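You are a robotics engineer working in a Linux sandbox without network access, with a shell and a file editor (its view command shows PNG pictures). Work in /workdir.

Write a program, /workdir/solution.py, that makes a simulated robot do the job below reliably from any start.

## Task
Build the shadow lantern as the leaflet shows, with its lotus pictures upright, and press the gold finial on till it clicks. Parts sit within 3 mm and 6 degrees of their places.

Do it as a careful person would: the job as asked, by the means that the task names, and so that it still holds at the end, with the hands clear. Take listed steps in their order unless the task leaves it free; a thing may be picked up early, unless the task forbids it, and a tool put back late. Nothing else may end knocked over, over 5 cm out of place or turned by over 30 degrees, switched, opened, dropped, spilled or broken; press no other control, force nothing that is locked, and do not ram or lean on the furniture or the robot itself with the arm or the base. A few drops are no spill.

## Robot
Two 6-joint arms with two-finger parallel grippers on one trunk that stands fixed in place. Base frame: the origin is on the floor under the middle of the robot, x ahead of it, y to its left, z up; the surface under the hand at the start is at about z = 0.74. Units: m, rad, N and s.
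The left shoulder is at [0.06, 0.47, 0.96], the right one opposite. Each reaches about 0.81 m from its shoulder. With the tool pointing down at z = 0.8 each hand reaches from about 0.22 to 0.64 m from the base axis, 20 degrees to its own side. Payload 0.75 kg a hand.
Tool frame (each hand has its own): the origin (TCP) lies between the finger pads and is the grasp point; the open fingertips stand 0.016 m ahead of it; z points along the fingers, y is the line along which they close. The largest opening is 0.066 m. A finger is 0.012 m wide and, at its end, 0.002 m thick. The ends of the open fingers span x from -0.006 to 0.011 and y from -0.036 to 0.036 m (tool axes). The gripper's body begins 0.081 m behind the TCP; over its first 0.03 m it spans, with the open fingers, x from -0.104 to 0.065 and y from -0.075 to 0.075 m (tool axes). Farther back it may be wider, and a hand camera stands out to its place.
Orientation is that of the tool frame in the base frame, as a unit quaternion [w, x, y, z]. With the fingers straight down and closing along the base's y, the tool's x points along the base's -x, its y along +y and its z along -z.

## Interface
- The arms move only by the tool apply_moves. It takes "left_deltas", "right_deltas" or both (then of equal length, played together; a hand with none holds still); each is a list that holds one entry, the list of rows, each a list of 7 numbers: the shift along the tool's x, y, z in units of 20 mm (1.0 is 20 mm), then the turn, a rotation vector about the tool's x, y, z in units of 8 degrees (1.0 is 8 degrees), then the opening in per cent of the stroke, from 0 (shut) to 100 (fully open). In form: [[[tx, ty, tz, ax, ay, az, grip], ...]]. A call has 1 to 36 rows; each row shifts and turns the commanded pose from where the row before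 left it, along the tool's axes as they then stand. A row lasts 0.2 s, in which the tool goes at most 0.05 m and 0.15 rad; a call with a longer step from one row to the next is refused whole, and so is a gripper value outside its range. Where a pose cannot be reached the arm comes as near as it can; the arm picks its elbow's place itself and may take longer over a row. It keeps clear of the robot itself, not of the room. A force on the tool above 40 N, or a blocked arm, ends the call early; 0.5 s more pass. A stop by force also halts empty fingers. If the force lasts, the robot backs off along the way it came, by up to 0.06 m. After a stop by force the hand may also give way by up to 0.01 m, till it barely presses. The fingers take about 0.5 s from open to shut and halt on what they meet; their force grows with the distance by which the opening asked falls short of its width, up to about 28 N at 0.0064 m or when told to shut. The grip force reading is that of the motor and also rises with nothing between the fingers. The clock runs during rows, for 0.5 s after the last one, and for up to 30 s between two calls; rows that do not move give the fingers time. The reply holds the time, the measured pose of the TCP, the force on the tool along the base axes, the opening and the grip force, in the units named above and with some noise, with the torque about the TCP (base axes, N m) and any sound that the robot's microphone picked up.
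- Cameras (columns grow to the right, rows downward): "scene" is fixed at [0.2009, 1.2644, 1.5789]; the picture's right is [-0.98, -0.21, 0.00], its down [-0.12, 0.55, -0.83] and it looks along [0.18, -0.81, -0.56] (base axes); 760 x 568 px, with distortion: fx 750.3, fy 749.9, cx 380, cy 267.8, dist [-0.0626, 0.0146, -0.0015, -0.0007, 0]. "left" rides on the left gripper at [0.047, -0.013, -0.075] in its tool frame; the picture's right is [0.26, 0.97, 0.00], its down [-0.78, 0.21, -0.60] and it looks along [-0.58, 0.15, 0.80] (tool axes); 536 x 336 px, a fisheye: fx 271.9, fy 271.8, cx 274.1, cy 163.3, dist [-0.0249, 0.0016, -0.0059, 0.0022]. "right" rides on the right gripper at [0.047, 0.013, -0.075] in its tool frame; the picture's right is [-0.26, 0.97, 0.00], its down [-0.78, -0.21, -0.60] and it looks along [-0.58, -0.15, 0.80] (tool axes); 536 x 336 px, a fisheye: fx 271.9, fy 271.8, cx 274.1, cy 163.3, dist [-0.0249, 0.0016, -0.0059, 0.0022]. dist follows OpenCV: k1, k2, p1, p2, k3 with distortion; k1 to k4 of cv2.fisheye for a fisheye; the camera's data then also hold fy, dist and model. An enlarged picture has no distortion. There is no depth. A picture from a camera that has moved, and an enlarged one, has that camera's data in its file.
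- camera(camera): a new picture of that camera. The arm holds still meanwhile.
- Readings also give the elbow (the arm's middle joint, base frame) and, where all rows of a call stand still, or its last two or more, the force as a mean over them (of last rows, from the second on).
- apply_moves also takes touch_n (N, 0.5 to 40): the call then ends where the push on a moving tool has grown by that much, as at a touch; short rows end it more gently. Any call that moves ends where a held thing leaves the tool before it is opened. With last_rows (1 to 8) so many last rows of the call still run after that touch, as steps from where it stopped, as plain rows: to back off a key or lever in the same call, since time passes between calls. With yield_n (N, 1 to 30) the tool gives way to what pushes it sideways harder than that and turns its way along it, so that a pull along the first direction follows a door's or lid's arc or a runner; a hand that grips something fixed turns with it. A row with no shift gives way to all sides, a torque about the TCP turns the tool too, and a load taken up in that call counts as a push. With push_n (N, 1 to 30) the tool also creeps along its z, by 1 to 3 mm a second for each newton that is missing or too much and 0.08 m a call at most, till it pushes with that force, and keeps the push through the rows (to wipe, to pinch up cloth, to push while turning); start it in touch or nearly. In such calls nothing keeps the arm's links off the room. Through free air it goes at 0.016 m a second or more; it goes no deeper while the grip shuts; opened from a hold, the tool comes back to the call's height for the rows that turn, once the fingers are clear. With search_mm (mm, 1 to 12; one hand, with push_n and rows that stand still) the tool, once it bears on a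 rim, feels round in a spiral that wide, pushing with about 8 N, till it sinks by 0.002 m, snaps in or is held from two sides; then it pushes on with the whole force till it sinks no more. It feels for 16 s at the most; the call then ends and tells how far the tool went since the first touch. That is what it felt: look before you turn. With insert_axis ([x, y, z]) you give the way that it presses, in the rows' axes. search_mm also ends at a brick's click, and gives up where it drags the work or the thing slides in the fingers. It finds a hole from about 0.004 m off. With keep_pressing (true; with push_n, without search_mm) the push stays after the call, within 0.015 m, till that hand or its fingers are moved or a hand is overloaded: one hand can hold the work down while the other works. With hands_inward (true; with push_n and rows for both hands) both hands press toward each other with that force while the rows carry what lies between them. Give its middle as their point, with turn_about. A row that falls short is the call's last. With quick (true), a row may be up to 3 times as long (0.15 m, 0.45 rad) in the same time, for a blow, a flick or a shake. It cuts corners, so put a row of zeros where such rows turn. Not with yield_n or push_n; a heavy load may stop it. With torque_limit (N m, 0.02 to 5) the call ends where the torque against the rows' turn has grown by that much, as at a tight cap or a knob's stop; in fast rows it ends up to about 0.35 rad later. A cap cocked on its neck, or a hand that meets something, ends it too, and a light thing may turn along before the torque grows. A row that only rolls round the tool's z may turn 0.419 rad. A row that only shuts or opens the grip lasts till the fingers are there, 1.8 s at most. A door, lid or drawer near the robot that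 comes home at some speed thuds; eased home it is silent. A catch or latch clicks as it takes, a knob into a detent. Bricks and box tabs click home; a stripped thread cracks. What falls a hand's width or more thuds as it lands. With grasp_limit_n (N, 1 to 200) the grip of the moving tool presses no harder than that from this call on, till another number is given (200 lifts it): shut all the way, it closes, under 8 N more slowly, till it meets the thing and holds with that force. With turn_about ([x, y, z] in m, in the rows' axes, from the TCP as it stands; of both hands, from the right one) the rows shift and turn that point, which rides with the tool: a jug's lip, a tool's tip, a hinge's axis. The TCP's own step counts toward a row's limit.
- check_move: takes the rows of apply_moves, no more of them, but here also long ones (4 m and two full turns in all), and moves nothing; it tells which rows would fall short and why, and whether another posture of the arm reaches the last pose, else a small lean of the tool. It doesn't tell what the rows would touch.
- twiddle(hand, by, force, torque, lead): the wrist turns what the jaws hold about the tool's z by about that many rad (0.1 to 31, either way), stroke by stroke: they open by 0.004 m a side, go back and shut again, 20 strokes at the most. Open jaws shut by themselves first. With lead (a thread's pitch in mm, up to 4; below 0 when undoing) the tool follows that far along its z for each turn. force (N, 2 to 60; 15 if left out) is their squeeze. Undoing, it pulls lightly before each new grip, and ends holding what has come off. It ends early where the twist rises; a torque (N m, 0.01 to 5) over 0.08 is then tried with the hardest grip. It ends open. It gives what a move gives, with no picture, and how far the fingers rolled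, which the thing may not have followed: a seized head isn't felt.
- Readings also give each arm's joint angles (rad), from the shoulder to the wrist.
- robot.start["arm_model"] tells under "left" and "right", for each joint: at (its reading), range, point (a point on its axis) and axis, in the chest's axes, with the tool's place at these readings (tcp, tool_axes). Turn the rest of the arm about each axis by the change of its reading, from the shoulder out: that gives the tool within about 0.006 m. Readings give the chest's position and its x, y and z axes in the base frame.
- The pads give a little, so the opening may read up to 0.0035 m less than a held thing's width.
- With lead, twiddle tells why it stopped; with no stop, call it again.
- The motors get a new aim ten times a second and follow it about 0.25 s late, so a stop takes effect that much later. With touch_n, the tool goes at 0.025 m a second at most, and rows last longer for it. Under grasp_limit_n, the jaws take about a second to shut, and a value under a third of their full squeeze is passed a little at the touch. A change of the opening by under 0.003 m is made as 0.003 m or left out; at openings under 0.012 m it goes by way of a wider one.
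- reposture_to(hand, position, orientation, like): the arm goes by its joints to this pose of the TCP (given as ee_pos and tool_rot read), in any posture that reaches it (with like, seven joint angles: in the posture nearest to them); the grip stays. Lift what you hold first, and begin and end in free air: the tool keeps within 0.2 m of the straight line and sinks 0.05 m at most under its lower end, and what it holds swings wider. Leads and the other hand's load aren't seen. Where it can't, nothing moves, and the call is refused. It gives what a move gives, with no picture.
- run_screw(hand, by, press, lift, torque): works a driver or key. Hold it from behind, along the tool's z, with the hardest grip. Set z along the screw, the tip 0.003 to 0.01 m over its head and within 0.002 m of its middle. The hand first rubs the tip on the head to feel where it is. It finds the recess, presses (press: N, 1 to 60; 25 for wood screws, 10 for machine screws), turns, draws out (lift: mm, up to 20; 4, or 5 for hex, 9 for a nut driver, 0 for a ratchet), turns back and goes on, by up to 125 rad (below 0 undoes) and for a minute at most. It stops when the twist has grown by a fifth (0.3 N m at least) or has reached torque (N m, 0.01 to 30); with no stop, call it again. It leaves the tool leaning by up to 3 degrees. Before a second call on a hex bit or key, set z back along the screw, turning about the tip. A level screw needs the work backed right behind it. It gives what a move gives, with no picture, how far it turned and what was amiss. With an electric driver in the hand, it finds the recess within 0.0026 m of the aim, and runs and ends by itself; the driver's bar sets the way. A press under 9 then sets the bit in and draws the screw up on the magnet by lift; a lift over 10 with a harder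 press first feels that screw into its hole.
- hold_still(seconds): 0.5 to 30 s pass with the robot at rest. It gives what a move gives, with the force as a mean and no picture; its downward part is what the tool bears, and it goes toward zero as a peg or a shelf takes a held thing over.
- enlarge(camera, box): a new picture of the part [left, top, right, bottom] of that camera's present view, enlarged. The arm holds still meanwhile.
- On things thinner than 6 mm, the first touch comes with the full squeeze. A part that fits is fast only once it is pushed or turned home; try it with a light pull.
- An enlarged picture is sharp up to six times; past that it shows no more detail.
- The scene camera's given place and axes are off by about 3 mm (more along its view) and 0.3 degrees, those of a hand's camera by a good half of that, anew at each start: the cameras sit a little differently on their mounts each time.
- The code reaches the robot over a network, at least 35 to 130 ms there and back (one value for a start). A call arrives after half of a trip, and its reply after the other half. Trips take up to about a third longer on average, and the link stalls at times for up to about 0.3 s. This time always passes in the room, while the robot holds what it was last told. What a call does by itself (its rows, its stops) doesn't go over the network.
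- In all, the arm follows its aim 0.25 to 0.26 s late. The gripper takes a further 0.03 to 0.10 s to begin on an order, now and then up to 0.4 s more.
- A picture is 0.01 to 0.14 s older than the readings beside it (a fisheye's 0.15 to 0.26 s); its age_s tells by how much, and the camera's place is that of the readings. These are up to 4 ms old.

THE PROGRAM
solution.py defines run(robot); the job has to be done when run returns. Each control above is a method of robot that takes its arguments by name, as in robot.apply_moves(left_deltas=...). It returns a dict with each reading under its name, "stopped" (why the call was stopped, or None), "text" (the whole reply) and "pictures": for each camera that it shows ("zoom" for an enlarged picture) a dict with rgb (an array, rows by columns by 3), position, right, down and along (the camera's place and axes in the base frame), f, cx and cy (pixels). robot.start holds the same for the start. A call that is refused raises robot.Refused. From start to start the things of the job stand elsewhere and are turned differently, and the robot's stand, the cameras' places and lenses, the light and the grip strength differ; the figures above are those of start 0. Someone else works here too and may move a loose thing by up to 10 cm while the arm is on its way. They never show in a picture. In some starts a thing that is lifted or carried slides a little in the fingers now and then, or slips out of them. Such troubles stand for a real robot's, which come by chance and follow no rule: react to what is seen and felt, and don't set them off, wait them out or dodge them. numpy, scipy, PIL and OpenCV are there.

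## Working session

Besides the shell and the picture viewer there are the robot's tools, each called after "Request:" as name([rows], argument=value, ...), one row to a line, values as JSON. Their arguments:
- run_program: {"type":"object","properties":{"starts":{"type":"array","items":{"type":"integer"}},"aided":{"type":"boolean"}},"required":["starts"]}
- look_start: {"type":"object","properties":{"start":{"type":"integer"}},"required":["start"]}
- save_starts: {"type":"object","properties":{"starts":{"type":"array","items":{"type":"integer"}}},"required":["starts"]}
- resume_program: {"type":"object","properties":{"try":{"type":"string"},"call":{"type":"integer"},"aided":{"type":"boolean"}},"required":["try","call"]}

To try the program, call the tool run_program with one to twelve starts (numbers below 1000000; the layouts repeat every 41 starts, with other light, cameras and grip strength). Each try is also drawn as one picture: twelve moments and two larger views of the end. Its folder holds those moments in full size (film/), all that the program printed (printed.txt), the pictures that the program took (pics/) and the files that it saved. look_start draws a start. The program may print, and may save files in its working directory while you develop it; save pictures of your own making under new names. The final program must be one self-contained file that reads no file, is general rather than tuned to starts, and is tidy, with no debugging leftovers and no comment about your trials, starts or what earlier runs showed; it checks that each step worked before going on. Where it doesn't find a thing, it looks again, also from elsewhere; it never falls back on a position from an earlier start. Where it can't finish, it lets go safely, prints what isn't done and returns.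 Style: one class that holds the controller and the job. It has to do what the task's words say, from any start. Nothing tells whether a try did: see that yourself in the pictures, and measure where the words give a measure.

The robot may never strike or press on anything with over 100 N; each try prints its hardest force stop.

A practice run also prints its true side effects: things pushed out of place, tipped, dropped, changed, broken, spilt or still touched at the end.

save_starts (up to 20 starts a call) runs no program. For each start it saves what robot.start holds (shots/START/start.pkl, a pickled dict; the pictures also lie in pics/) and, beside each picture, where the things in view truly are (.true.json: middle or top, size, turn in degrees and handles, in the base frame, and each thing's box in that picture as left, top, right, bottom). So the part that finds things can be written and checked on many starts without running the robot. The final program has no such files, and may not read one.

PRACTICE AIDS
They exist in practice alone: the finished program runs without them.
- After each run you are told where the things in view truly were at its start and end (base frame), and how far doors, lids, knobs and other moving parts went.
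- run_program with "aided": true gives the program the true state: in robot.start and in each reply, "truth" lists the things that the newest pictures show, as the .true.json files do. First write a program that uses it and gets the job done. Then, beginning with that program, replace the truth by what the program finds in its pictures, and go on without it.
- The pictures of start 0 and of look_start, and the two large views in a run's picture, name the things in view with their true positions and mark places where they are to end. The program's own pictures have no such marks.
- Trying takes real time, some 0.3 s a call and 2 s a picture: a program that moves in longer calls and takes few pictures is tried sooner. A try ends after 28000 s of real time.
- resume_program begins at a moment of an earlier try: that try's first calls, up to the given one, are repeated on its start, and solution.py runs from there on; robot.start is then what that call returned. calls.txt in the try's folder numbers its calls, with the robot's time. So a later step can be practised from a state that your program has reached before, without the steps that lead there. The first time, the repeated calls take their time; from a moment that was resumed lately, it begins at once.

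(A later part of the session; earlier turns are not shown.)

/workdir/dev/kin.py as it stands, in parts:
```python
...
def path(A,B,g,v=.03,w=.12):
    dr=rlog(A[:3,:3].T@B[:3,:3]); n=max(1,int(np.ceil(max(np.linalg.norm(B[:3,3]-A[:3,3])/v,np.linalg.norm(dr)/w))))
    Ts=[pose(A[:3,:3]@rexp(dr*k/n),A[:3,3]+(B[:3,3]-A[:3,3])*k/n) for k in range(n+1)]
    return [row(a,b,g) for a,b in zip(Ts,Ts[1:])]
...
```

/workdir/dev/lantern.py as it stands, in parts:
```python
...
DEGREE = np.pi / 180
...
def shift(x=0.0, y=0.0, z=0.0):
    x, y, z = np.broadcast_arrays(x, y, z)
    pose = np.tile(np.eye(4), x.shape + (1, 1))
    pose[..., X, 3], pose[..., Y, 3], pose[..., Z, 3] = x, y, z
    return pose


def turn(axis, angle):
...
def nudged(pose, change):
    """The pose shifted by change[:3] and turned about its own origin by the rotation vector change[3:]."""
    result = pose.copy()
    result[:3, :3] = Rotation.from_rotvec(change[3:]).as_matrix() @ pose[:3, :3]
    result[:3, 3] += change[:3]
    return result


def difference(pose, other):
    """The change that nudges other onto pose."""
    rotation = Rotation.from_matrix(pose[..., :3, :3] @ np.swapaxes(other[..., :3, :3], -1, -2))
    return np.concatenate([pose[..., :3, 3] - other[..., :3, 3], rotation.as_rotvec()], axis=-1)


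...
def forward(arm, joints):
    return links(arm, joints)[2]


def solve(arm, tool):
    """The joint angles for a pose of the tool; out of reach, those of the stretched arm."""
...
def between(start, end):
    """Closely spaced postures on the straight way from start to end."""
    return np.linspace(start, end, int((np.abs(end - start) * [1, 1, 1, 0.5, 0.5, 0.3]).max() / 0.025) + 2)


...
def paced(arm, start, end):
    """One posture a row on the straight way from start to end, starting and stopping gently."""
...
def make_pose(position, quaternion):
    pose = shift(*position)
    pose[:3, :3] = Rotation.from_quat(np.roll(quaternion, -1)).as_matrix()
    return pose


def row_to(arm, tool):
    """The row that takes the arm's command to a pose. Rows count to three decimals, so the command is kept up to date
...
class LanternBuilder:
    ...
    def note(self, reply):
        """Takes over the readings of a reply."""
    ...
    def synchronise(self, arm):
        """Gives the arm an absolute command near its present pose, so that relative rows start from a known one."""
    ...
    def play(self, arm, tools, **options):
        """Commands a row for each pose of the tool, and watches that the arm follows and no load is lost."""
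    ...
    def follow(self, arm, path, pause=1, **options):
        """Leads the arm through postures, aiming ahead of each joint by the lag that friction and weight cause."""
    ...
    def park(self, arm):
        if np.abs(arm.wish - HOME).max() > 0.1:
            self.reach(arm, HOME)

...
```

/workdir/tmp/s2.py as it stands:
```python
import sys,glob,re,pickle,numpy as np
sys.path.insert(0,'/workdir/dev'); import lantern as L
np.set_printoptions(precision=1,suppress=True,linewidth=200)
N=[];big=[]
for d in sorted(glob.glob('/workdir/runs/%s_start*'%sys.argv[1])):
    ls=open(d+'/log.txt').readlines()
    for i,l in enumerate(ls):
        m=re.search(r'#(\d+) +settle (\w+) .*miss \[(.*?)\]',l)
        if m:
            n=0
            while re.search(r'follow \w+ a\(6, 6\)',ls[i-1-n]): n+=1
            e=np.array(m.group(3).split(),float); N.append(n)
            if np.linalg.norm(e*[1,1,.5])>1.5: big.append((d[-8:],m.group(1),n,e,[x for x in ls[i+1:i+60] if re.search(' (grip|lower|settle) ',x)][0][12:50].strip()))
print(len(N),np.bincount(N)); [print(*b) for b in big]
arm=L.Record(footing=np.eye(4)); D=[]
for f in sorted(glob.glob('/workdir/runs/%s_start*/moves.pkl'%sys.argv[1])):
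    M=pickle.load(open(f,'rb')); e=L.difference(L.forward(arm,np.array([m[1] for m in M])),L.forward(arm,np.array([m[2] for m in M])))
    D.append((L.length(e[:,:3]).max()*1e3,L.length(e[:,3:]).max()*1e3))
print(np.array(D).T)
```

```bash
cd /workdir/tmp && export OMP_NUM_THREADS=1 && cat > m4.py <<'EOF'
import sys,glob,pickle,numpy as np
sys.path.insert(0,'/workdir/dev'); import lantern as L
np.set_printoptions(precision=1,suppress=True,linewidth=200)
def load(run):
    out={}
    for f in sorted(glob.glob('/workdir/runs/%s_start*/moves.pkl'%run)):
        M=pickle.load(open(f,'rb'))
        for a in('left','right'):
            m=[x for x in M if x[0]==a]
            aim=np.array([x[1] for x in m]); q=np.array([x[2] for x in m]); d=np.array([2*x[3].astype(int)-1 for x in m]); off=np.array([x[4] for x in m])
            moved=np.vstack([np.zeros(6),np.diff(q,axis=0)])*d
            F=np.array([x[7] for x in m]); load=np.array([x[6] is not None for x in m])
            out[f.split('/')[-2][4:]+a[0]]=dict(aim=aim,q=q,d=d,off=off,moved=moved,F=F,load=load,path=[x[5] for x in m])
    return out
if __name__=='__main__':
  D=load(sys.argv[1])
  for k,v in D.items():
    sag=np.array([L.sag(a) for a in v['q']+v['off']])
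    r=(v['q']-v['aim']-sag)*1e3
    s=''
    for j in range(6):
        m=v['moved'][:,j]>.04
        up=r[m&(v['d'][:,j]>0),j]; dn=r[m&(v['d'][:,j]<0),j]
        s+=' | %5.1f %5.1f %3.1f'%((up.mean()+dn.mean())/2,(dn.mean()-up.mean())/2,np.sqrt((up.var()+dn.var())/2))
    print('%-9s'%k,s)
EOF
python3 m4.py 037; python3 s2.py 037
```

```text
start10l   |  -2.2   2.6 5.0 | -11.3  11.5 7.4 |  19.9   9.7 12.2 |   0.9   1.3 5.2 |  -5.9   0.9 7.6 |   1.3   5.0 7.9
start10r   |  -0.8   5.5 4.2 |  -2.0  12.0 3.6 |   2.1   5.9 5.9 |  -0.5   1.1 4.6 |  -2.1   1.8 4.0 |  -0.5   4.7 6.2
start13l   |  -1.0   4.2 4.1 |  -5.0  12.4 6.1 |   7.7   9.3 8.9 |   3.1   1.7 5.3 |  -3.4   2.2 5.0 |   0.3   5.7 6.7
start13r   |   4.7   7.7 6.5 |   1.9  11.6 4.8 |  -8.6   3.9 8.2 |  -3.2   2.1 5.1 |   1.5   2.7 5.4 |   6.3   4.8 8.6
start14l   |  -1.1   5.0 5.0 |  -5.1   9.7 6.5 |   4.8   7.6 8.7 |   0.5   1.7 4.9 |  -1.3   1.1 5.7 |  -3.4   5.9 8.7
start14r   |   6.4  10.7 8.6 |   6.3  10.1 6.1 | -12.9   2.6 11.1 |  -3.1   2.4 6.4 |   2.8   1.1 6.4 |   6.5   5.8 10.8
start16l   |   1.6   4.9 4.8 |  -2.3  12.9 5.7 |   0.2   8.4 11.1 |  -0.9   2.7 5.9 |   2.7   0.6 6.8 |   0.4   5.6 7.6
start16r   |   3.4   4.7 4.0 |  -2.1  12.3 3.4 |   0.4   7.3 5.5 |  -1.0   2.0 3.7 |   0.0   0.6 3.5 |   1.5   4.1 5.5
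start17l   |   2.3   4.9 3.3 |  -3.4  13.6 4.9 |   1.9   7.6 8.1 |  -0.3   2.8 4.1 |   1.9   1.0 4.6 |   2.6   4.7 5.8
start17r   |  -1.0   6.0 4.1 |  -0.4  12.0 5.0 |  -1.9   8.1 6.5 |   2.8   2.4 5.0 |   1.5   1.5 5.2 |  -2.2   5.4 5.9
start19l   |   2.7   3.2 4.2 |  -5.0  10.1 4.8 |   6.9   8.6 6.2 |   0.5   1.7 4.0 |  -2.8   1.2 4.4 |   0.6   4.6 6.1
start19r   |   2.1   7.4 4.5 |  -0.5  10.8 5.9 |  -3.4   6.3 10.0 |   0.2   2.2 5.0 |   3.8   0.7 6.9 |   3.7   6.1 7.1
start20l   |  -2.1   5.4 3.3 |  -0.1   9.9 5.9 |   2.6   6.5 6.8 |  -1.4   0.9 6.6 |  -2.8   1.8 4.7 |   1.5   4.6 9.6
start20r   |  -4.3   3.0 6.7 |  -7.1  12.5 5.3 |  10.7  10.5 10.2 |   1.4   1.7 4.7 |  -1.5   2.1 5.5 |  -3.1   6.3 9.0
start21l   |  -1.7   4.7 3.5 |  -1.2  10.8 5.8 |   2.5   8.2 8.2 |   0.0   1.1 4.7 |  -5.1   1.4 6.1 |  -1.9   4.7 7.3
start21r   |   0.5   6.1 4.2 |  -0.4  11.9 5.5 |  -6.6   7.1 9.8 |   1.0   3.1 4.6 |   3.4   0.3 5.6 |   1.2   4.3 8.2
start23l   |  -0.5   4.6 3.1 |  -0.2  11.1 4.5 |  -0.1   7.1 9.5 |   0.7   2.5 4.1 |   0.6   1.5 6.1 |  -0.3   5.0 6.1
start23r   |   2.9   7.1 5.4 |   1.1  10.8 5.6 |  -3.1   5.7 7.3 |  -2.7   1.9 5.6 |   0.3   1.2 4.5 |   1.2   5.2 8.5
start7l    |  -3.2   4.7 2.9 |  -2.9  12.3 3.7 |   1.4   6.0 5.3 |   2.3   1.6 4.1 |  -0.6   1.4 4.1 |  -1.4   4.7 5.1
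start7r    |  -2.1   5.3 3.6 |  -1.5  12.4 3.8 |   2.1   6.5 7.2 |  -0.9   2.4 3.7 |  -1.1   0.4 5.4 |  -0.5   3.3 4.5
454 [  0  75 194  97  39  20  12   7   5   2   0   2   1]
[[39.  36.8 37.9 40.4 38.1 31.3 31.  37.5 39.7 36.6]
 [70.7 62.1 66.9 68.9 67.4 59.4 68.3 65.9 64.3 61.2]]
```

```bash
cd /workdir/tmp && export OMP_NUM_THREADS=1 && cat > m5.py <<'EOF'
from m4 import *
D=load(sys.argv[1]); arm=L.Record(footing=np.eye(4))
for k in sys.argv[2:]:
    v=D[k]; sag=np.array([L.sag(a) for a in v['q']+v['off']])
    pred=v['aim']+sag-v['d']*L.FRICTION
    m=(v['moved'][:,:3]>.02).all(1)
    e=L.difference(L.forward(arm,v['q']),L.forward(arm,pred))*1e3
    idx=np.flatnonzero(m); print(k,len(idx),len(m))
    for c in np.array_split(idx,10): print('  ',c[0],np.median(e[c],0),'sd',e[c].std(0))
EOF
python3 m5.py 037 start10l start20r start14r start7l
```

```text
start10l 76 524
   1 [-0.8  0.7 -0.5 -0.8 -0.1 -1.3] sd [0.7 0.5 0.9 3.4 1.5 1.3]
   9 [-1.5  0.7 -1.8 -0.3  0.9 -0.5] sd [1.  0.7 1.4 3.1 2.1 3.8]
   17 [-2.8 -0.3 -0.6 -0.9  0.9 -0.3] sd [0.9 0.7 1.5 2.1 2.9 3.6]
   40 [-3.7  1.4  0.2  4.3 -3.  -1.4] sd [1.  0.7 1.3 2.8 2.9 2.1]
   146 [-5.   0.5  0.4  4.2 -1.7  0.1] sd [1.4 0.9 0.9 1.5 3.2 4.1]
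   211 [-4.8 -0.1  0.4  2.  -3.   1.7] sd [0.4 0.7 1.4 3.1 3.3 2. ]
   294 [-4.7  0.7  0.6  0.3 -0.2  2.6] sd [1.  1.  1.6 3.9 3.4 2.8]
   366 [-6.1  1.   0.4  2.9  1.6 -1.5] sd [1.2 1.4 2.6 2.6 6.5 1.3]
   390 [-5.1  0.4  0.9  3.1  1.4 -1.6] sd [1.2 0.8 1.3 2.5 3.  3.7]
   458 [-4.2  1.7 -0.6  4.7  2.8 -1.8] sd [1.  0.6 0.9 4.2 2.1 3.1]
start20r 73 415
   1 [-1.4 -0.5  0.5 -2.  -0.3 -1.2] sd [0.9 1.1 0.8 3.7 2.2 1.3]
   13 [-0.9 -0.3  1.1  0.7 -3.1  0.1] sd [1.  0.8 1.1 3.5 3.  2.4]
   23 [-1.2 -0.7  1.5  0.3  2.5  1. ] sd [0.8 0.8 0.8 2.9 1.7 1.4]
   88 [-1.8 -1.   1.7 -0.8  3.2  2.4] sd [0.4 1.3 1.6 4.5 2.3 2.2]
   111 [-0.8 -2.   1.7  2.6 -1.6 -0.6] sd [0.6 0.7 1.5 2.  2.7 2.1]
   150 [-0.9 -3.1  1.9 -1.5 -0.8 -3.3] sd [0.9 0.9 1.4 2.  2.2 2.4]
   247 [ 0.1 -2.7  2.4  2.1 -3.7 -2. ] sd [0.8 1.  1.3 3.8 4.3 2.5]
   355 [-0.9 -2.8 -1.2  4.7 -3.  -1.9] sd [0.7 0.6 1.8 4.6 3.  1.1]
   398 [ 0.9 -2.9  0.3  5.8  2.  -1.6] sd [1.3 0.4 1.4 2.3 5.3 2.3]
   406 [ 1.7 -2.4  1.8  7.5 -1.3 -0.3] sd [0.6 0.7 1.9 3.2 2.  3.1]
start14r 76 270
   1 [ 0.1  0.8  0.3  0.6 -2.  -0. ] sd [0.7 1.3 3.  7.  5.3 2.3]
   9 [ 0.5  0.1  0.6 -1.2  2.6 -0.4] sd [1.5 1.6 2.  2.7 5.4 2.9]
   17 [ 0.1  0.5 -0.2 -1.9 -1.4 -1.2] sd [0.4 0.6 0.8 2.9 2.5 3.2]
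   37 [ 0.9  2.5  0.9 -0.3 -0.6  0.4] sd [0.7 1.3 1.4 5.3 3.5 1.4]
   89 [ 0.6  3.4  0.6 -2.5 -1.3  0.1] sd [0.4 0.8 0.9 4.6 1.9 4.1]
   103 [ 0.2  4.2  0.7 -3.5  0.8 -0.2] sd [1.4 1.6 1.8 2.8 4.3 3. ]
   116 [ 0.5  2.7  0.9 -2.4 -1.4  0.8] sd [0.8 0.9 1.5 4.7 2.4 4. ]
   205 [ 0.9  2.9 -0.5 -2.6  1.4  0.3] sd [1.  1.  0.9 4.3 3.8 1.9]
   246 [ 2.1  2.7 -0.5 -3.1  0.3  3.5] sd [0.9 1.1 1.8 1.6 3.5 2.6]
   256 [ 1.6  2.8  1.  -1.9 -1.8  1.4] sd [1.  0.8 1.1 4.1 5.1 1.9]
start7l 59 302
   1 [-0.3  0.5  0.   1.2 -0.9  0.6] sd [0.5 0.3 1.7 3.8 3.4 3.1]
   9 [-0.5 -0.2  1.   2.2 -2.   0.2] sd [1.  0.5 1.  2.8 2.4 2.6]
   15 [-0.2 -0.3  0.8  1.1 -2.6  0.7] sd [1.  1.1 1.9 4.2 4.2 2.6]
   21 [-0.7 -0.3  1.3 -0.7  1.3 -0.8] sd [1.1 0.7 1.3 2.6 3.7 3.5]
   49 [-0.8 -1.4  2.2 -0.5 -5.  -2.1] sd [1.  0.5 1.5 2.5 4.3 3.4]
   78 [-1.5 -2.7  2.3  0.6 -5.4 -3.6] sd [0.6 0.7 2.5 2.5 4.7 2.3]
   133 [-1.  -2.1 -0.3 -1.2 -2.6 -1.6] sd [0.7 1.3 2.  4.2 6.5 3.9]
   193 [-0.9 -1.2 -0.2 -0.2 -1.5 -4. ] sd [0.7 0.6 2.6 4.4 5.6 2.4]
   201 [-2.3 -0.8  1.9 -0.8 -6.1 -2. ] sd [0.6 0.7 1.9 2.6 5.  1.3]
   245 [-1.9 -1.1  0.7 -1.8 -2.2 -1.9] sd [0.6 1.1 1.2 3.1 2.8 2.4]
```

```bash
cd /workdir && ls runs/037_start10 && head -c 1500 runs/037_start10/calls.txt; echo; ls runs/035*; cat runs/035*/printed.txt | head -40
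```

```text
calls.txt
ck
film
film.png
log.txt
moves.pkl
o
pics
printed.txt
sight.pkl
solution.py
v
1 0.8 s reposture_to
2 1.8 s reposture_to
3 5.2 s apply_moves
4 8.7 s apply_moves
5 8.8 s enlarge
6 13.9 s apply_moves
7 14.1 s enlarge
8 18.3 s apply_moves
9 18.5 s enlarge
10 22.8 s apply_moves
11 23.0 s enlarge
12 31.2 s apply_moves
13 31.4 s enlarge
14 34.9 s apply_moves
15 35.0 s enlarge
16 41.3 s apply_moves
17 41.4 s enlarge
18 46.1 s apply_moves
19 46.2 s enlarge
20 52.0 s apply_moves
21 56.5 s apply_moves
22 56.6 s enlarge
23 65.0 s apply_moves
24 65.2 s enlarge
25 69.8 s apply_moves
26 69.9 s enlarge
27 73.0 s apply_moves
28 73.2 s enlarge
29 79.7 s apply_moves
30 79.9 s enlarge
31 85.4 s apply_moves
32 85.6 s enlarge
33 91.3 s apply_moves
34 91.5 s enlarge
35 95.0 s apply_moves
36 95.2 s enlarge
37 98.1 s apply_moves
38 98.3 s enlarge
39 103.6 s apply_moves
40 107.0 s apply_moves
41 107.2 s enlarge
42 114.9 s apply_moves
43 115.0 s enlarge
44 115.2 s enlarge
45 120.2 s apply_moves
46 120.3 s enlarge
47 120.5 s enlarge
48 124.2 s apply_moves
49 124.4 s enlarge
50 124.5 s enlarge
51 129.2 s apply_moves
52 129.3 s enlarge
53 129.4 s enlarge
54 134.2 s apply_moves
55 134.4 s enlarge
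56 134.6 s enlarge
57 138.4 s apply_moves
58 144.2 s apply_moves
59 144.3 s enlarge
60 144.5 s enlarge
61 149.3 s apply_moves
62 149.4 s enlarge
63 149.6 s enlarge
64 152.7 s apply_moves
65 152.8 s enlarge
66 153.0 s enlarge
67 156.6 s apply_moves
68 156.7 s enlarge
69 156.9 s enlarge
70 161.1 s apply_moves
71 161.2 s enlarge
72 161.4 s enlarge
73 174.2 s apply_moves
74 177.1 s apply_moves

calls.txt
film
film.png
log.txt
pics
printed.txt
solution.py
```

```bash
cd /workdir && cat > dev/exp_drift.py <<'EOF'
import numpy as np, hooks, lantern as L
from lantern import *
def job(b):
    arm=b.arms[0]
    for a in b.arms: b.synchronise(a)
    b.park(b.arms[1])
    Q=np.array([-0.1,0.0,1.45,0,1.4,0]); b.follow(arm,paced(arm,arm.wish,Q))
    P=arm.command.copy(); P[:3,3]=np.round(P[:3,3],3); quat=np.roll(Rotation.from_matrix(P[:3,:3]).as_quat(),1).round(3); P=make_pose(P[:3,3],quat)
    def sync():
        b.note(b.robot.reposture_to(hand='left',position=P[:3,3].tolist(),orientation=quat.tolist(),like=arm.angles)); arm.command=P.copy(); arm.aim=solve(arm.given,P)
    def measure():
        R=[]; q=solve(arm.given,P)
        for s in (1,-1,1,-1):
            b.play(arm,forward(arm.given,q+s*np.outer([.3,.6,1,1,.75,.5,.25,0,0,0],np.array([1,-1,1,1,1,1])*.05))); R.append(difference(arm.reading,P))
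        return np.mean(R,0)*1e3
    sync(); m0=measure(); print('ref',m0); sync(); m1=measure(); print('ref again',m1-m0); m0=(m0+m1)/2
    def test(name,f,n=8):
        sync()
        for _ in range(n): f()
        print('%-28s'%name,measure()-m0)
    def path(*poses): b.play(arm,np.array(poses))
    def line(A,B,n): return [nudged(A,difference(B,A)*(k+1)/n) for k in range(n)]
    def outback(B,n1,n2,p1=0): path(*line(P,B,n1),*[B]*p1); path(*line(B,P,n2),P,P)
    test('nothing',lambda:path(P,P))
    test('x fast out, slow back',lambda:outback(shift(x=.12)@P,3,12))
    test('x fast out+pause',lambda:outback(shift(x=.12)@P,3,12,3))
    test('rot z fast out',lambda:outback(P@turn(Z,.52),4,12))
    test('rot y fast out',lambda:outback(P@turn(Y,.39),3,12))
    B=shift(.08,-.08,0)@P@turn(Y,.3)@turn(Z,.25)
    test('mixed fast out',lambda:outback(B,3,12))
    test('mixed fast out+pause',lambda:outback(B,3,12,3))
    A1,A2=P@turn(Z,1.2),P@turn(Z,1.2)@turn(Y,.5)
    test('rot loop',lambda:path(*line(P,A1,10),*line(A1,A2,4),*line(A2,P,11),P,P))
    q0=solve(arm.given,P)
    for q1 in (q0+[-.6,-.2,.2,0,0,0],q0+[0,0,0,1.2,-.3,-1.5],q0+[-.4,-.3,.3,-1.,.2,2.],q0+[0,-.3,0,0,-1.0,0]):
        def f():
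            for s,e in((q0,q1),(q1,q0)): b.play(arm,forward(arm.given,paced(arm.given,s,e)))
        test('paced %s'%(q1-q0),f,5)
EOF
cat > solution.py <<'EOF'
import sys; sys.path.insert(0,'/workdir/dev')
import hooks, exp_drift
def run(robot): hooks.run(robot,exp_drift.job)
EOF
```

```text
(no output)
```

Request:
run_program(starts=[10], aided=true)

```text
start 10: the program ran to its end; ended at 610 s after 226 calls; force stops 0; side effects: none; picture: runs/038_start10/film.png
truly, at the start (base frame, m): lantern base middle [0.461, 0.169, 0.799], turned -91.0 degrees; lantern post middle [0.488, 0.551, 0.827], turned -88.0 degrees; lantern post middle [0.489, 0.491, 0.827], turned -88.0 degrees; lantern post middle [0.491, 0.432, 0.827], turned -88.0 degrees; lantern post middle [0.493, 0.372, 0.827], turned -88.0 degrees; lantern roof middle [0.359, 0.506, 0.776], turned -62.0 degrees; lotus panel middle [0.443, -0.024, 0.809], turned -90.0 degrees; lotus panel middle [0.443, -0.156, 0.809], turned -90.0 degrees; lotus panel middle [0.513, -0.024, 0.809], turned -90.0 degrees; lotus panel middle [0.513, -0.156, 0.809], turned -90.0 degrees; battery tea light middle [0.378, -0.251, 0.764], turned 176.0 degrees; battery tea light middle [0.401, 0.076, 0.762], turned -7.0 degrees; shadow drum middle [0.272, -0.093, 0.778], turned -156.0 degrees; lantern finial middle [0.266, 0.287, 0.751], turned -127.0 degrees; lantern post board middle [0.385, 0.459, 0.753], turned -88.0 degrees; lantern panel board middle [0.4, -0.09, 0.753], turned -90.0 degrees
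truly, at the end (base frame, m): lantern base middle [0.461, 0.169, 0.799], turned -91.0 degrees; lantern post middle [0.488, 0.551, 0.827], turned -88.0 degrees; lantern post middle [0.489, 0.491, 0.827], turned -88.0 degrees; lantern post middle [0.491, 0.432, 0.827], turned -88.0 degrees; lantern post middle [0.493, 0.372, 0.827], turned -88.0 degrees; lantern roof middle [0.359, 0.506, 0.776], turned -62.0 degrees; lotus panel middle [0.443, -0.024, 0.809], turned -90.0 degrees; lotus panel middle [0.443, -0.156, 0.809], turned -90.0 degrees; lotus panel middle [0.513, -0.024, 0.809], turned -90.0 degrees; lotus panel middle [0.513, -0.156, 0.809], turned -90.0 degrees; battery tea light middle [0.378, -0.251, 0.764], turned 176.0 degrees; battery tea light middle [0.401, 0.076, 0.762], turned -7.0 degrees; shadow drum middle [0.272, -0.093, 0.778], turned -156.0 degrees; lantern finial middle [0.266, 0.287, 0.751], turned -127.0 degrees; lantern post board middle [0.385, 0.459, 0.753], turned -88.0 degrees; cake box leaflet middle [0.33, -0.651, 0.873], turned 0.0 degrees
ref [-0.1  0.  -9.7  2.5 29.7 -0.4]
ref again [ 0.8 -0.7  0.  -2.3 -4.5  0.1]
nothing                      [-0.1 -0.1 -0.1  1.   0.3  0.4]
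x fast out, slow back        [-0.9 -0.2 -0.4  1.   1.3  0.4]
x fast out+pause             [-0.5 -0.1  0.4  0.3 -0.8 -2.2]
rot z fast out               [-0.1 -0.   0.2 -0.5 -1.2 -0.3]
rot y fast out               [-0.5  0.3 -0.   0.4  5.7 -0.8]
mixed fast out               [ -9.4   6.4  -1.5  -1.4 -19.4  11.4]
mixed fast out+pause         [ -9.8   5.7  -2.   -3.  -20.3  11.6]
rot loop                     [-0.1 -0.3 -0.  -0.4  0.2 -0.4]
paced [-0.6 -0.2  0.2  0.   0.   0. ] [-0.9  0.6  0.1  1.1 -0.8  2. ]
paced [ 0.   0.   0.   1.2 -0.3 -1.5] [-0.5  0.   0.1  3.3 -1.5  0.8]
paced [-0.4 -0.3  0.3 -1.   0.2  2. ] [-0.   0.1 -0.9  0.2 -0.3  1.8]
paced [ 0.  -0.3  0.   0.  -1.   0. ] [-1.1 -0.8  0.6  1.7  1.2  2.1]
```

```bash
cd /workdir && grep TEXT runs/038_start10/log.txt | head -3; python3 - <<'EOF'
import sys; sys.path.insert(0,'dev')
from lantern import *
np.set_printoptions(precision=4,suppress=True,linewidth=200)
arm=Record(footing=shift(.06,.47,.96))
Q=np.array([-0.1,0.0,1.45,0,1.4,0]); P=forward(arm,Q); print(P)
B=shift(.08,-.08,0)@P@turn(Y,.3)@turn(Z,.25); print(solve(arm,B))
def line(A,B,n): return [nudged(A,difference(B,A)*(k+1)/n) for k in range(n)]
arm.command=P; arm.grip=100
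rows=[row_to(arm,t) for t in line(P,B,3)+line(B,P,12)]
print(np.array(rows))
EOF
sed -n '/^def nudged/,/^def apply/p;/^def difference/,/^$/p' src/a_geometry.py | head -40; cat runs/035*/solution.py; ls dev
```

```text
  197 #113 TEXT apply_moves None left hand out of reach, approached as far as the arm can: row 3 (row 3: the arm is stretched; short by 0.008 m and 0.035 rad)
  237 #134 TEXT apply_moves None left hand out of reach, approached as far as the arm can: row 3 (row 3: the arm is stretched; short by 0.009 m and 0.035 rad)
[[-0.953   0.0998  0.286   0.4732]
 [ 0.0956  0.995  -0.0287  0.4285]
 [-0.2875  0.     -0.9578  1.1046]
 [ 0.      0.      0.      1.    ]]
[-0.241   0.7789  0.1974 -0.0014  2.1737  0.1082]
[[ -1.398  -1.194   0.42    0.09    0.712   0.592 100.   ]
 [ -1.527  -1.068   0.288   0.089   0.713   0.593 100.   ]
 [ -1.632  -0.934   0.143   0.09    0.712   0.592 100.   ]
 [  0.428   0.199   0.003  -0.023  -0.178  -0.148 100.   ]
 [  0.423   0.207  -0.007  -0.022  -0.178  -0.148 100.   ]
 [  0.418   0.217  -0.016  -0.023  -0.178  -0.148 100.   ]
 [  0.414   0.225  -0.027  -0.022  -0.178  -0.148 100.   ]
 [  0.408   0.233  -0.035  -0.022  -0.178  -0.148 100.   ]
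 [  0.402   0.242  -0.046  -0.023  -0.178  -0.149 100.   ]
 [  0.395   0.251  -0.054  -0.022  -0.178  -0.148 100.   ]
 [  0.389   0.259  -0.063  -0.022  -0.178  -0.148 100.   ]
 [  0.382   0.267  -0.072  -0.023  -0.179  -0.148 100.   ]
 [  0.374   0.275  -0.081  -0.022  -0.178  -0.148 100.   ]
 [  0.367   0.283  -0.089  -0.023  -0.178  -0.148 100.   ]
 [  0.358   0.291  -0.097  -0.022  -0.178  -0.148 100.   ]]
def nudged(pose, change):
    """The pose shifted by change[:3] and turned about its own origin by the rotation vector change[3:]."""
    result = pose.copy()
    result[:3, :3] = Rotation.from_rotvec(change[3:]).as_matrix() @ pose[:3, :3]
    result[:3, 3] += change[:3]
    return result


def difference(pose, other):
def difference(pose, other):
    """The change that nudges other onto pose."""
    """The change that nudges other onto pose."""
    rotation = Rotation.from_matrix(pose[..., :3, :3] @ np.swapaxes(other[..., :3, :3], -1, -2))
    rotation = Rotation.from_matrix(pose[..., :3, :3] @ np.swapaxes(other[..., :3, :3], -1, -2))
    return np.concatenate([pose[..., :3, 3] - other[..., :3, 3], rotation.as_rotvec()], axis=-1)
    return np.concatenate([pose[..., :3, 3] - other[..., :3, 3], rotation.as_rotvec()], axis=-1)



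def length(vectors):
    return np.linalg.norm(vectors, axis=-1)


def ramp(values, zero, one):
    return np.clip((values - zero) / (one - zero), 0, 1)


def disc(radius, step):
    """Level shifts on a grid, within a radius."""
    line = np.arange(-round(radius / step), round(radius / step) + 1) * step
    shifts = np.array(list(product(line, line, [0])))
    return shifts[length(shifts) <= radius + 1e-9]


# Shapes: unions of convex solids, given in millimetres.

def block(width, depth, bottom, top, x=0, y=0):
    return np.array(list(product((x - width / 2, x + width / 2), (y - depth / 2, y + depth / 2), (bottom, top))))


import sys; sys.path.insert(0,'/workdir/dev')
import drift
def run(robot): drift.run(robot)
__pycache__
dims.py
drift.py
exp_drift.py
h.py
hooks.py
kin.py
lantern.py
probe.py
vis.py
x1.py
```

```bash
cd /workdir && cat dev/drift.py | head -40; cat > dev/exp_drift.py <<'EOF'
import numpy as np, hooks, pickle, lantern as L
from lantern import *
def job(b):
    arm,other=b.arms
    for a in b.arms: b.synchronise(a)
    b.park(other)
    Q=np.array([-0.1,0.0,1.45,0,1.4,0]); b.follow(arm,paced(arm,arm.wish,Q))
    P=arm.command.copy(); P[:3,3]=np.round(P[:3,3],3); quat=np.roll(Rotation.from_matrix(P[:3,:3]).as_quat(),1).round(3); P=make_pose(P[:3,3],quat)
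    def sync():
        b.note(b.robot.reposture_to(hand='left',position=P[:3,3].tolist(),orientation=quat.tolist(),like=arm.angles)); arm.command=P.copy(); arm.aim=solve(arm.given,P)
    def measure():
        R=[]; q=solve(arm.given,P)
        for s in (1,-1,1,-1):
            b.play(arm,forward(arm.given,q+s*np.outer([.3,.6,1,1,.75,.5,.25,0,0,0],np.array([1,-1,1,1,1,1])*.05))); R.append(difference(arm.reading,P))
        return np.mean(R,0)*1e3
    sync(); m0=measure(); sync(); m0=(m0+measure())/2
    q0=solve(arm.given,P); out=[]
    def track(rows):
        for r in rows: arm.command=arm.command@nudged(np.eye(4),np.array(r[:6])*np.repeat([.02,8*DEGREE],3))
    def test(name,stops,n=12,between=None,chunk=36):
        sync(); qs=[q0,*[q0+s for s in stops],q0]
        legs=[[row_to(arm,t) for t in forward(arm.given,paced(arm.given,s,e))] for s,e in zip(qs,qs[1:])]; arm.command=P.copy()
        for _ in range(n):
            for leg in legs:
                for k in range(0,len(leg),chunk): b.note(b.robot.apply_moves(left_deltas=[leg[k:k+chunk]]))
                track(leg)
                if between: between()
        d=measure()-m0; print('%-20s'%name,[len(l) for l in legs],d); out.append((name,P,legs,n,d))
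    A=[np.array([-.6,-.3,.3,-1.,.2,2.]),np.array([.3,-.4,.1,.9,-.5,-1.])]
    test('A',A)
    test('A again',A)
    test('A chunks',A,chunk=7)
    test('waist',[np.array([-.7,0,0,0,0,0]),np.array([-.7,-.3,.3,0,0,0])])
    test('wrist',[np.array([0,-.1,0,1.5,-.3,0]),np.array([0,-.1,0,1.5,-.3,-2.])])
    pickle.dump(out,open('loops.pkl','wb'))
EOF
```

```text
import numpy as np
def run(robot):
    out=open('log.txt','w',buffering=1)
    def go(l,r):
        a=robot.apply_moves(left_deltas=[l],right_deltas=[r]); return a
    def mark(tag):
        up=[[0,0,-1,0,0,0,100]]*2+[[0.5,0.5,0,0,0,0.5,100]]*2+[[-0.25,-0.25,0.5,0,0,-0.25,100]]*4+[[0,0,0,0,0,0,100]]*3
        a=go(up,up); print(tag,a['left_ee_pos'],a['left_tool_rot'],a['right_ee_pos'],a['right_tool_rot'],file=out); return a
    a=mark('start'); print(a['text'],file=out); mark('start')
    for k in range(4): go([[0.004,0,0,0,0,0,100]]*36,[[0,0,0,0,0,0.004,100]]*36)
    mark('0.004 x144 = 11.5 mm, 4.6 deg')
    for k in range(12): go([[0.0004,0,0,0,0,0,100]]*36,[[0,0,0,0,0,0.0004,100]]*36)
    mark('0.0004 x432 = 3.5 mm, 1.4 deg')
    for k in range(6): go([[0.1004,0,0,0,0,0,100],[-0.0996,0,0,0,0,0,100]]*18,[[0,0,0,0,0,0.1004,100],[0,0,0,0,0,-0.0996,100]]*18)
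    mark('0.0004 x216 = 1.7 mm, .7 deg')
    for k in range(2): go([[0.104,0,0,0,0,0,100],[-0.096,0,0,0,0,0,100]]*18,[[0,0,0,0,0,0.104,100],[0,0,0,0,0,-0.096,100]]*18)
    mark('0.004 x72 = 5.8 mm, 2.3 deg')
```

Request:
run_program(starts=[10], aided=true)

```text
start 10: the program ran to its end; ended at 984 s after 327 calls; force stops 0; side effects: none; picture: runs/039_start10/film.png
truly, at the start (base frame, m): lantern base middle [0.461, 0.169, 0.799], turned -91.0 degrees; lantern post middle [0.488, 0.551, 0.827], turned -88.0 degrees; lantern post middle [0.489, 0.491, 0.827], turned -88.0 degrees; lantern post middle [0.491, 0.432, 0.827], turned -88.0 degrees; lantern post middle [0.493, 0.372, 0.827], turned -88.0 degrees; lantern roof middle [0.359, 0.506, 0.776], turned -62.0 degrees; lotus panel middle [0.443, -0.024, 0.809], turned -90.0 degrees; lotus panel middle [0.443, -0.156, 0.809], turned -90.0 degrees; lotus panel middle [0.513, -0.024, 0.809], turned -90.0 degrees; lotus panel middle [0.513, -0.156, 0.809], turned -90.0 degrees; battery tea light middle [0.378, -0.251, 0.764], turned 176.0 degrees; battery tea light middle [0.401, 0.076, 0.762], turned -7.0 degrees; shadow drum middle [0.272, -0.093, 0.778], turned -156.0 degrees; lantern finial middle [0.266, 0.287, 0.751], turned -127.0 degrees; lantern post board middle [0.385, 0.459, 0.753], turned -88.0 degrees; lantern panel board middle [0.4, -0.09, 0.753], turned -90.0 degrees
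truly, at the end (base frame, m): lantern base middle [0.461, 0.169, 0.799], turned -91.0 degrees; lantern post middle [0.488, 0.551, 0.827], turned -88.0 degrees; lantern post middle [0.489, 0.491, 0.827], turned -88.0 degrees; lantern post middle [0.491, 0.432, 0.827], turned -88.0 degrees; lantern post middle [0.493, 0.372, 0.827], turned -88.0 degrees; lantern roof middle [0.359, 0.506, 0.776], turned -62.0 degrees; lotus panel middle [0.443, -0.024, 0.809], turned -90.0 degrees; lotus panel middle [0.443, -0.156, 0.809], turned -90.0 degrees; lotus panel middle [0.513, -0.024, 0.809], turned -90.0 degrees; lotus panel middle [0.513, -0.156, 0.809], turned -90.0 degrees; battery tea light middle [0.378, -0.251, 0.764], turned 176.0 degrees; battery tea light middle [0.401, 0.076, 0.762], turned -7.0 degrees; shadow drum middle [0.272, -0.093, 0.778], turned -156.0 degrees; lantern finial middle [0.266, 0.287, 0.751], turned -127.0 degrees; lantern post board middle [0.385, 0.459, 0.753], turned -88.0 degrees; cake box leaflet middle [0.33, -0.651, 0.873], turned 0.0 degrees
A                    [24, 33, 15] [-0.5 -5.6 -2.1  1.8 -2.5 -8.1]
A again              [24, 33, 15] [ -0.2  -5.8  -1.8   0.6  -3.4 -10.3]
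A chunks             [24, 33, 15] [-0.5 -5.  -1.9 -0.2 -0.9 -7.9]
waist                [10, 6, 10] [ 2.   0.1  1.2  1.7 -0.9 -1.5]
wrist                [15, 19, 20] [-0.5 -0.5 -4.2 -2.2 -3.6  6. ]
```

```bash
cd /workdir/tmp && cat > m6.py <<'EOF'
import sys,pickle; sys.path.insert(0,'/workdir/dev')
from lantern import *
np.set_printoptions(precision=1,suppress=True,linewidth=200)
out=pickle.load(open('/workdir/runs/039_start10/loops.pkl','rb')); out=[out[k] for k in(0,3,4)]
U=np.repeat([.02,8*DEGREE],3)
def sig(x,n): return np.array([float('%.*g'%(n,v)) for v in x])
def step(T,c): return T@nudged(np.eye(4),c)
def rq(T,pd,qd):
    q=Rotation.from_matrix(T[:3,:3]).as_quat(); q=np.round(q,qd) if qd else q
    return make_pose(np.round(T[:3,3],pd) if pd else T[:3,3],np.roll(q,1))
H={'exact':lambda T,r:step(T,r*U),'2 dec':lambda T,r:step(T,np.round(r,2)*U),'3 sig':lambda T,r:step(T,sig(r,3)*U),
 'phys 4':lambda T,r:step(T,np.round(r*U,4)),'phys 3':lambda T,r:step(T,np.round(r*U,3)),'phys 5':lambda T,r:step(T,np.round(r*U,5)),
 'phys 4/3':lambda T,r:step(T,np.r_[np.round(r*U,4)[:3],np.round(r*U,3)[3:]]),
 'unit .14':lambda T,r:step(T,r*np.repeat([.02,.14],3)),'unit .1396':lambda T,r:step(T,r*np.repeat([.02,.1396],3)),
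 'abs 4/4':lambda T,r:rq(step(T,r*U),4,4),'abs 3/3':lambda T,r:rq(step(T,r*U),3,3),'abs 5/5':lambda T,r:rq(step(T,r*U),5,5),'abs 4/3':lambda T,r:rq(step(T,r*U),4,3)}
def run(f):
    res=[]
    for name,P,legs,n,d in out:
        T=P.copy(); E=P.copy()
        for _ in range(n):
            for r in sum(legs,[]): r=np.array(r[:6]); T=f(T,r); E=step(E,r*U)
        res.append(difference(T,E)*1e3)
    return np.array(res)
if __name__=='__main__':
    obs=np.array([o[4] for o in out]); print('observed  ',*obs)
    for k,f in H.items(): r=run(f); print('%-10s'%k,*r,'rms %.1f'%np.sqrt(((r-obs)**2).mean()))
EOF
python3 m6.py
```

```text
observed   [-0.5 -5.6 -2.1  1.8 -2.5 -8.1] [ 2.   0.1  1.2  1.7 -0.9 -1.5] [-0.5 -0.5 -4.2 -2.2 -3.6  6. ]
exact      [0. 0. 0. 0. 0. 0.] [0. 0. 0. 0. 0. 0.] [0. 0. 0. 0. 0. 0.] rms 3.3
2 dec      [ 18.5   9.5   9.7  -0.4 -23.8  -3. ] [ 14.3  -2.7  -1.6 -13.3   4.7 -58.5] [ 24.  -16.4  12.4 -69.9 -88.7   6.3] rms 31.5
3 sig      [1.2 8.  1.6 0.  0.  0. ] [ 0.1  2.4 -0.2  0.   0.   0. ] [-0.1 -0.3  0.3  0.   0.   0. ] rms 4.5
phys 4     [-0.6 -5.5 -1.8 -2.2 -3.9 -0.9] [ 1.1  0.3  1.5  1.1 -0.4  0.4] [-0.3 -0.3 -3.7  2.5 -3.4 -2.5] rms 3.1
phys 3     [ -1.7  38.   -8.2 -17.3  46.5  65.3] [ 5.9 43.  35.4 16.4 -7.2 57.2] [ 16.7 -23.7 -33.6  -4.5 -13.   -1.6] rms 32.2
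phys 5     [-0.1  0.1 -0.1 -0.   0.1  0.2] [ 0.   0.   0.   0.1 -0.   0. ] [ 0.2 -0.1  0.1 -0.5 -0.6 -0.2] rms 3.3
phys 4/3   [-18.6   3.   -9.9 -17.3  46.5  65.3] [-5.5  2.8  3.2 16.4 -7.2 57.2] [ -0.3  -0.5  -3.5  -4.5 -13.   -1.6] rms 26.4
unit .14   [  5.2   0.2   3.  -28.8  -8.3  -1. ] [ 1.2  0.4 -0.  -0.   0.   0. ] [  5.1  -3.9   2.2  -3.2 -19.8 -39.4] rms 14.0
unit .1396 [-0.4 -0.  -0.2  2.   0.6  0.1] [-0.1 -0.   0.   0.  -0.  -0. ] [-0.4  0.3 -0.2  0.2  1.4  2.8] rms 3.2
abs 4/4    [ 2.1 -3.6  1.2  2.7 -0.2 -3.6] [-1.6 -0.1  0.1 -3.5  2.6  0.1] [ 0.1 -4.5  1.2  0.7  1.9  2.2] rms 3.3
abs 3/3    [  7.1  28.1   8.1  -2.9 -12.9 -21.1] [ 15.    3.9   8.   16.9  -7.6 -41.8] [ -6.   10.  -18.9 -30.7 -13.8   6.7] rms 16.7
abs 5/5    [ 0.2  0.3  0.2  0.2  0.4 -0.2] [ 0.1 -0.1 -0.1  0.   0.  -0.1] [ 0.1  0.  -0.3 -0.  -0.2 -0.1] rms 3.3
abs 4/3    [  9.   -6.9  -7.7  -2.9 -12.9 -21.1] [  4.   -3.6   1.9  16.9  -7.6 -41.8] [ -3.   -3.9   1.3 -30.7 -13.8   6.7] rms 13.5
```

```bash
cd /workdir/tmp && cat > m7.py <<'EOF'
from m6 import *
obs=np.array([o[4] for o in out]); print('observed  ',*obs)
def mk(rot):
    return lambda T,r:step(T,np.r_[np.round(r[:3]*.02,4),rot(r[3:]*8*DEGREE)])
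def q(n): return lambda v:Rotation.from_quat(np.round(Rotation.from_rotvec(v).as_quat(),n)).as_rotvec()
def eu(n,o,deg): return lambda v:Rotation.from_euler(o,np.round(Rotation.from_rotvec(v).as_euler(o,degrees=deg),n),degrees=deg).as_rotvec()
G={'none':lambda v:v,'rad4':lambda v:np.round(v,4),'rad5':lambda v:np.round(v,5),'deg2':lambda v:np.radians(np.round(np.degrees(v),2)),'deg3':lambda v:np.radians(np.round(np.degrees(v),3)),'q4':q(4),'q5':q(5),
 'mat4':lambda v:Rotation.from_matrix(np.round(Rotation.from_rotvec(v).as_matrix(),4)).as_rotvec(),
 '.1396':lambda v:v*.1396/(8*DEGREE),'.1396 rad4':lambda v:np.round(v*.1396/(8*DEGREE),4)}
for o in('xyz','XYZ'): G['eu4'+o]=eu(4,o,False); G['eud2'+o]=eu(2,o,True)
for k,g in G.items(): r=run(mk(g)); print('%-10s'%k,*r,'rms %.2f %.2f'%(np.sqrt(((r-obs)[:,:3]**2).mean()),np.sqrt(((r-obs)[:,3:]**2).mean())))
EOF
python3 m7.py
```

```text
observed   [-0.5 -5.6 -2.1  1.8 -2.5 -8.1] [ 2.   0.1  1.2  1.7 -0.9 -1.5] [-0.5 -0.5 -4.2 -2.2 -3.6  6. ]
none       [-1.1 -5.2 -1.9  0.   0.   0. ] [1.6 0.1 1.5 0.  0.  0. ] [-1.  -0.3 -3.7  0.   0.   0. ] rms 0.38 3.87
rad4       [-0.6 -5.5 -1.8 -2.2 -3.9 -0.9] [ 1.1  0.3  1.5  1.1 -0.4  0.4] [-0.3 -0.3 -3.7  2.5 -3.4 -2.5] rms 0.38 4.32
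rad5       [-1.1 -5.1 -2.  -0.   0.1  0.2] [ 1.6  0.1  1.5  0.1 -0.   0. ] [-0.9 -0.4 -3.6 -0.5 -0.6 -0.2] rms 0.39 3.88
deg2       [-0.6 -5.6 -1.7 -0.5 -1.9 -7.9] [ 2.1 -0.1  1.9  2.4 -1.  -1.3] [-0.4 -0.7 -3.4 -2.1 -3.5  3.8] rms 0.40 1.09
deg3       [-1.1 -5.2 -1.9  0.   0.   0. ] [1.6 0.1 1.5 0.  0.  0. ] [-1.  -0.3 -3.7  0.   0.   0. ] rms 0.38 3.87
q4         [-3.  -4.6 -4.3  2.   3.6  0.3] [ 1.7 -0.1  2.4  4.8 -2.1 -0.7] [-3.4  0.6 -4.2  4.6  7.9 -1.3] rms 1.59 6.25
q5         [-1.  -5.3 -1.8  0.9 -0.6 -1.5] [ 1.5  0.1  1.5 -0.4  0.1  0.6] [-1.1 -0.1 -3.9  1.2  0.5  0.5] rms 0.40 3.60
mat4       [-1.8 -4.9 -2.2  1.5  0.1  0.9] [1.2 0.2 1.5 0.3 1.2 1.2] [-1.9  0.5 -4.3  3.9  4.  -0.5] rms 0.79 5.17
.1396      [-1.4 -5.2 -2.2  2.   0.6  0.1] [ 1.5  0.1  1.5  0.  -0.  -0. ] [-1.4  0.  -3.8  0.2  1.4  2.8] rms 0.52 3.71
.1396 rad4 [-2.8 -5.  -3.3 -1.6  0.1  0.4] [ 1.3  0.2  1.5  0.3 -0.3 -1.1] [-2.7  0.8 -4.4  4.8  7.5  1. ] rms 1.23 5.67
eu4xyz     [-1.2 -4.8 -2.2  4.2  2.4 -1.4] [ 1.3  0.2  1.8  2.3  1.7 -0.4] [-0.3 -0.5 -3.6 -0.  -4.4 -4.1] rms 0.49 4.60
eud2xyz    [ 0.5 -6.1 -2.9 -6.2  1.5  2. ] [ 2.  -0.1  2.   6.2  1.8  0.1] [-1.  -0.2 -3.6  0.6  2.  -0.1] rms 0.62 5.63
eu4XYZ     [-1.5 -4.9 -3.6 -4.9  3.5  2.1] [ 1.4  0.1  1.4 -0.2  0.3 -1.7] [-0.6 -0.8 -3.2 -2.3 -0.3 -4.5] rms 0.74 5.89
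eud2XYZ    [-2.3 -4.9 -1.7  4.8  0.4 -3.4] [ 2.1 -0.1  2.1  6.6 -1.5 -0.6] [-1.2 -0.1 -3.7 -1.9  3.2  2.4] rms 0.77 3.71
```

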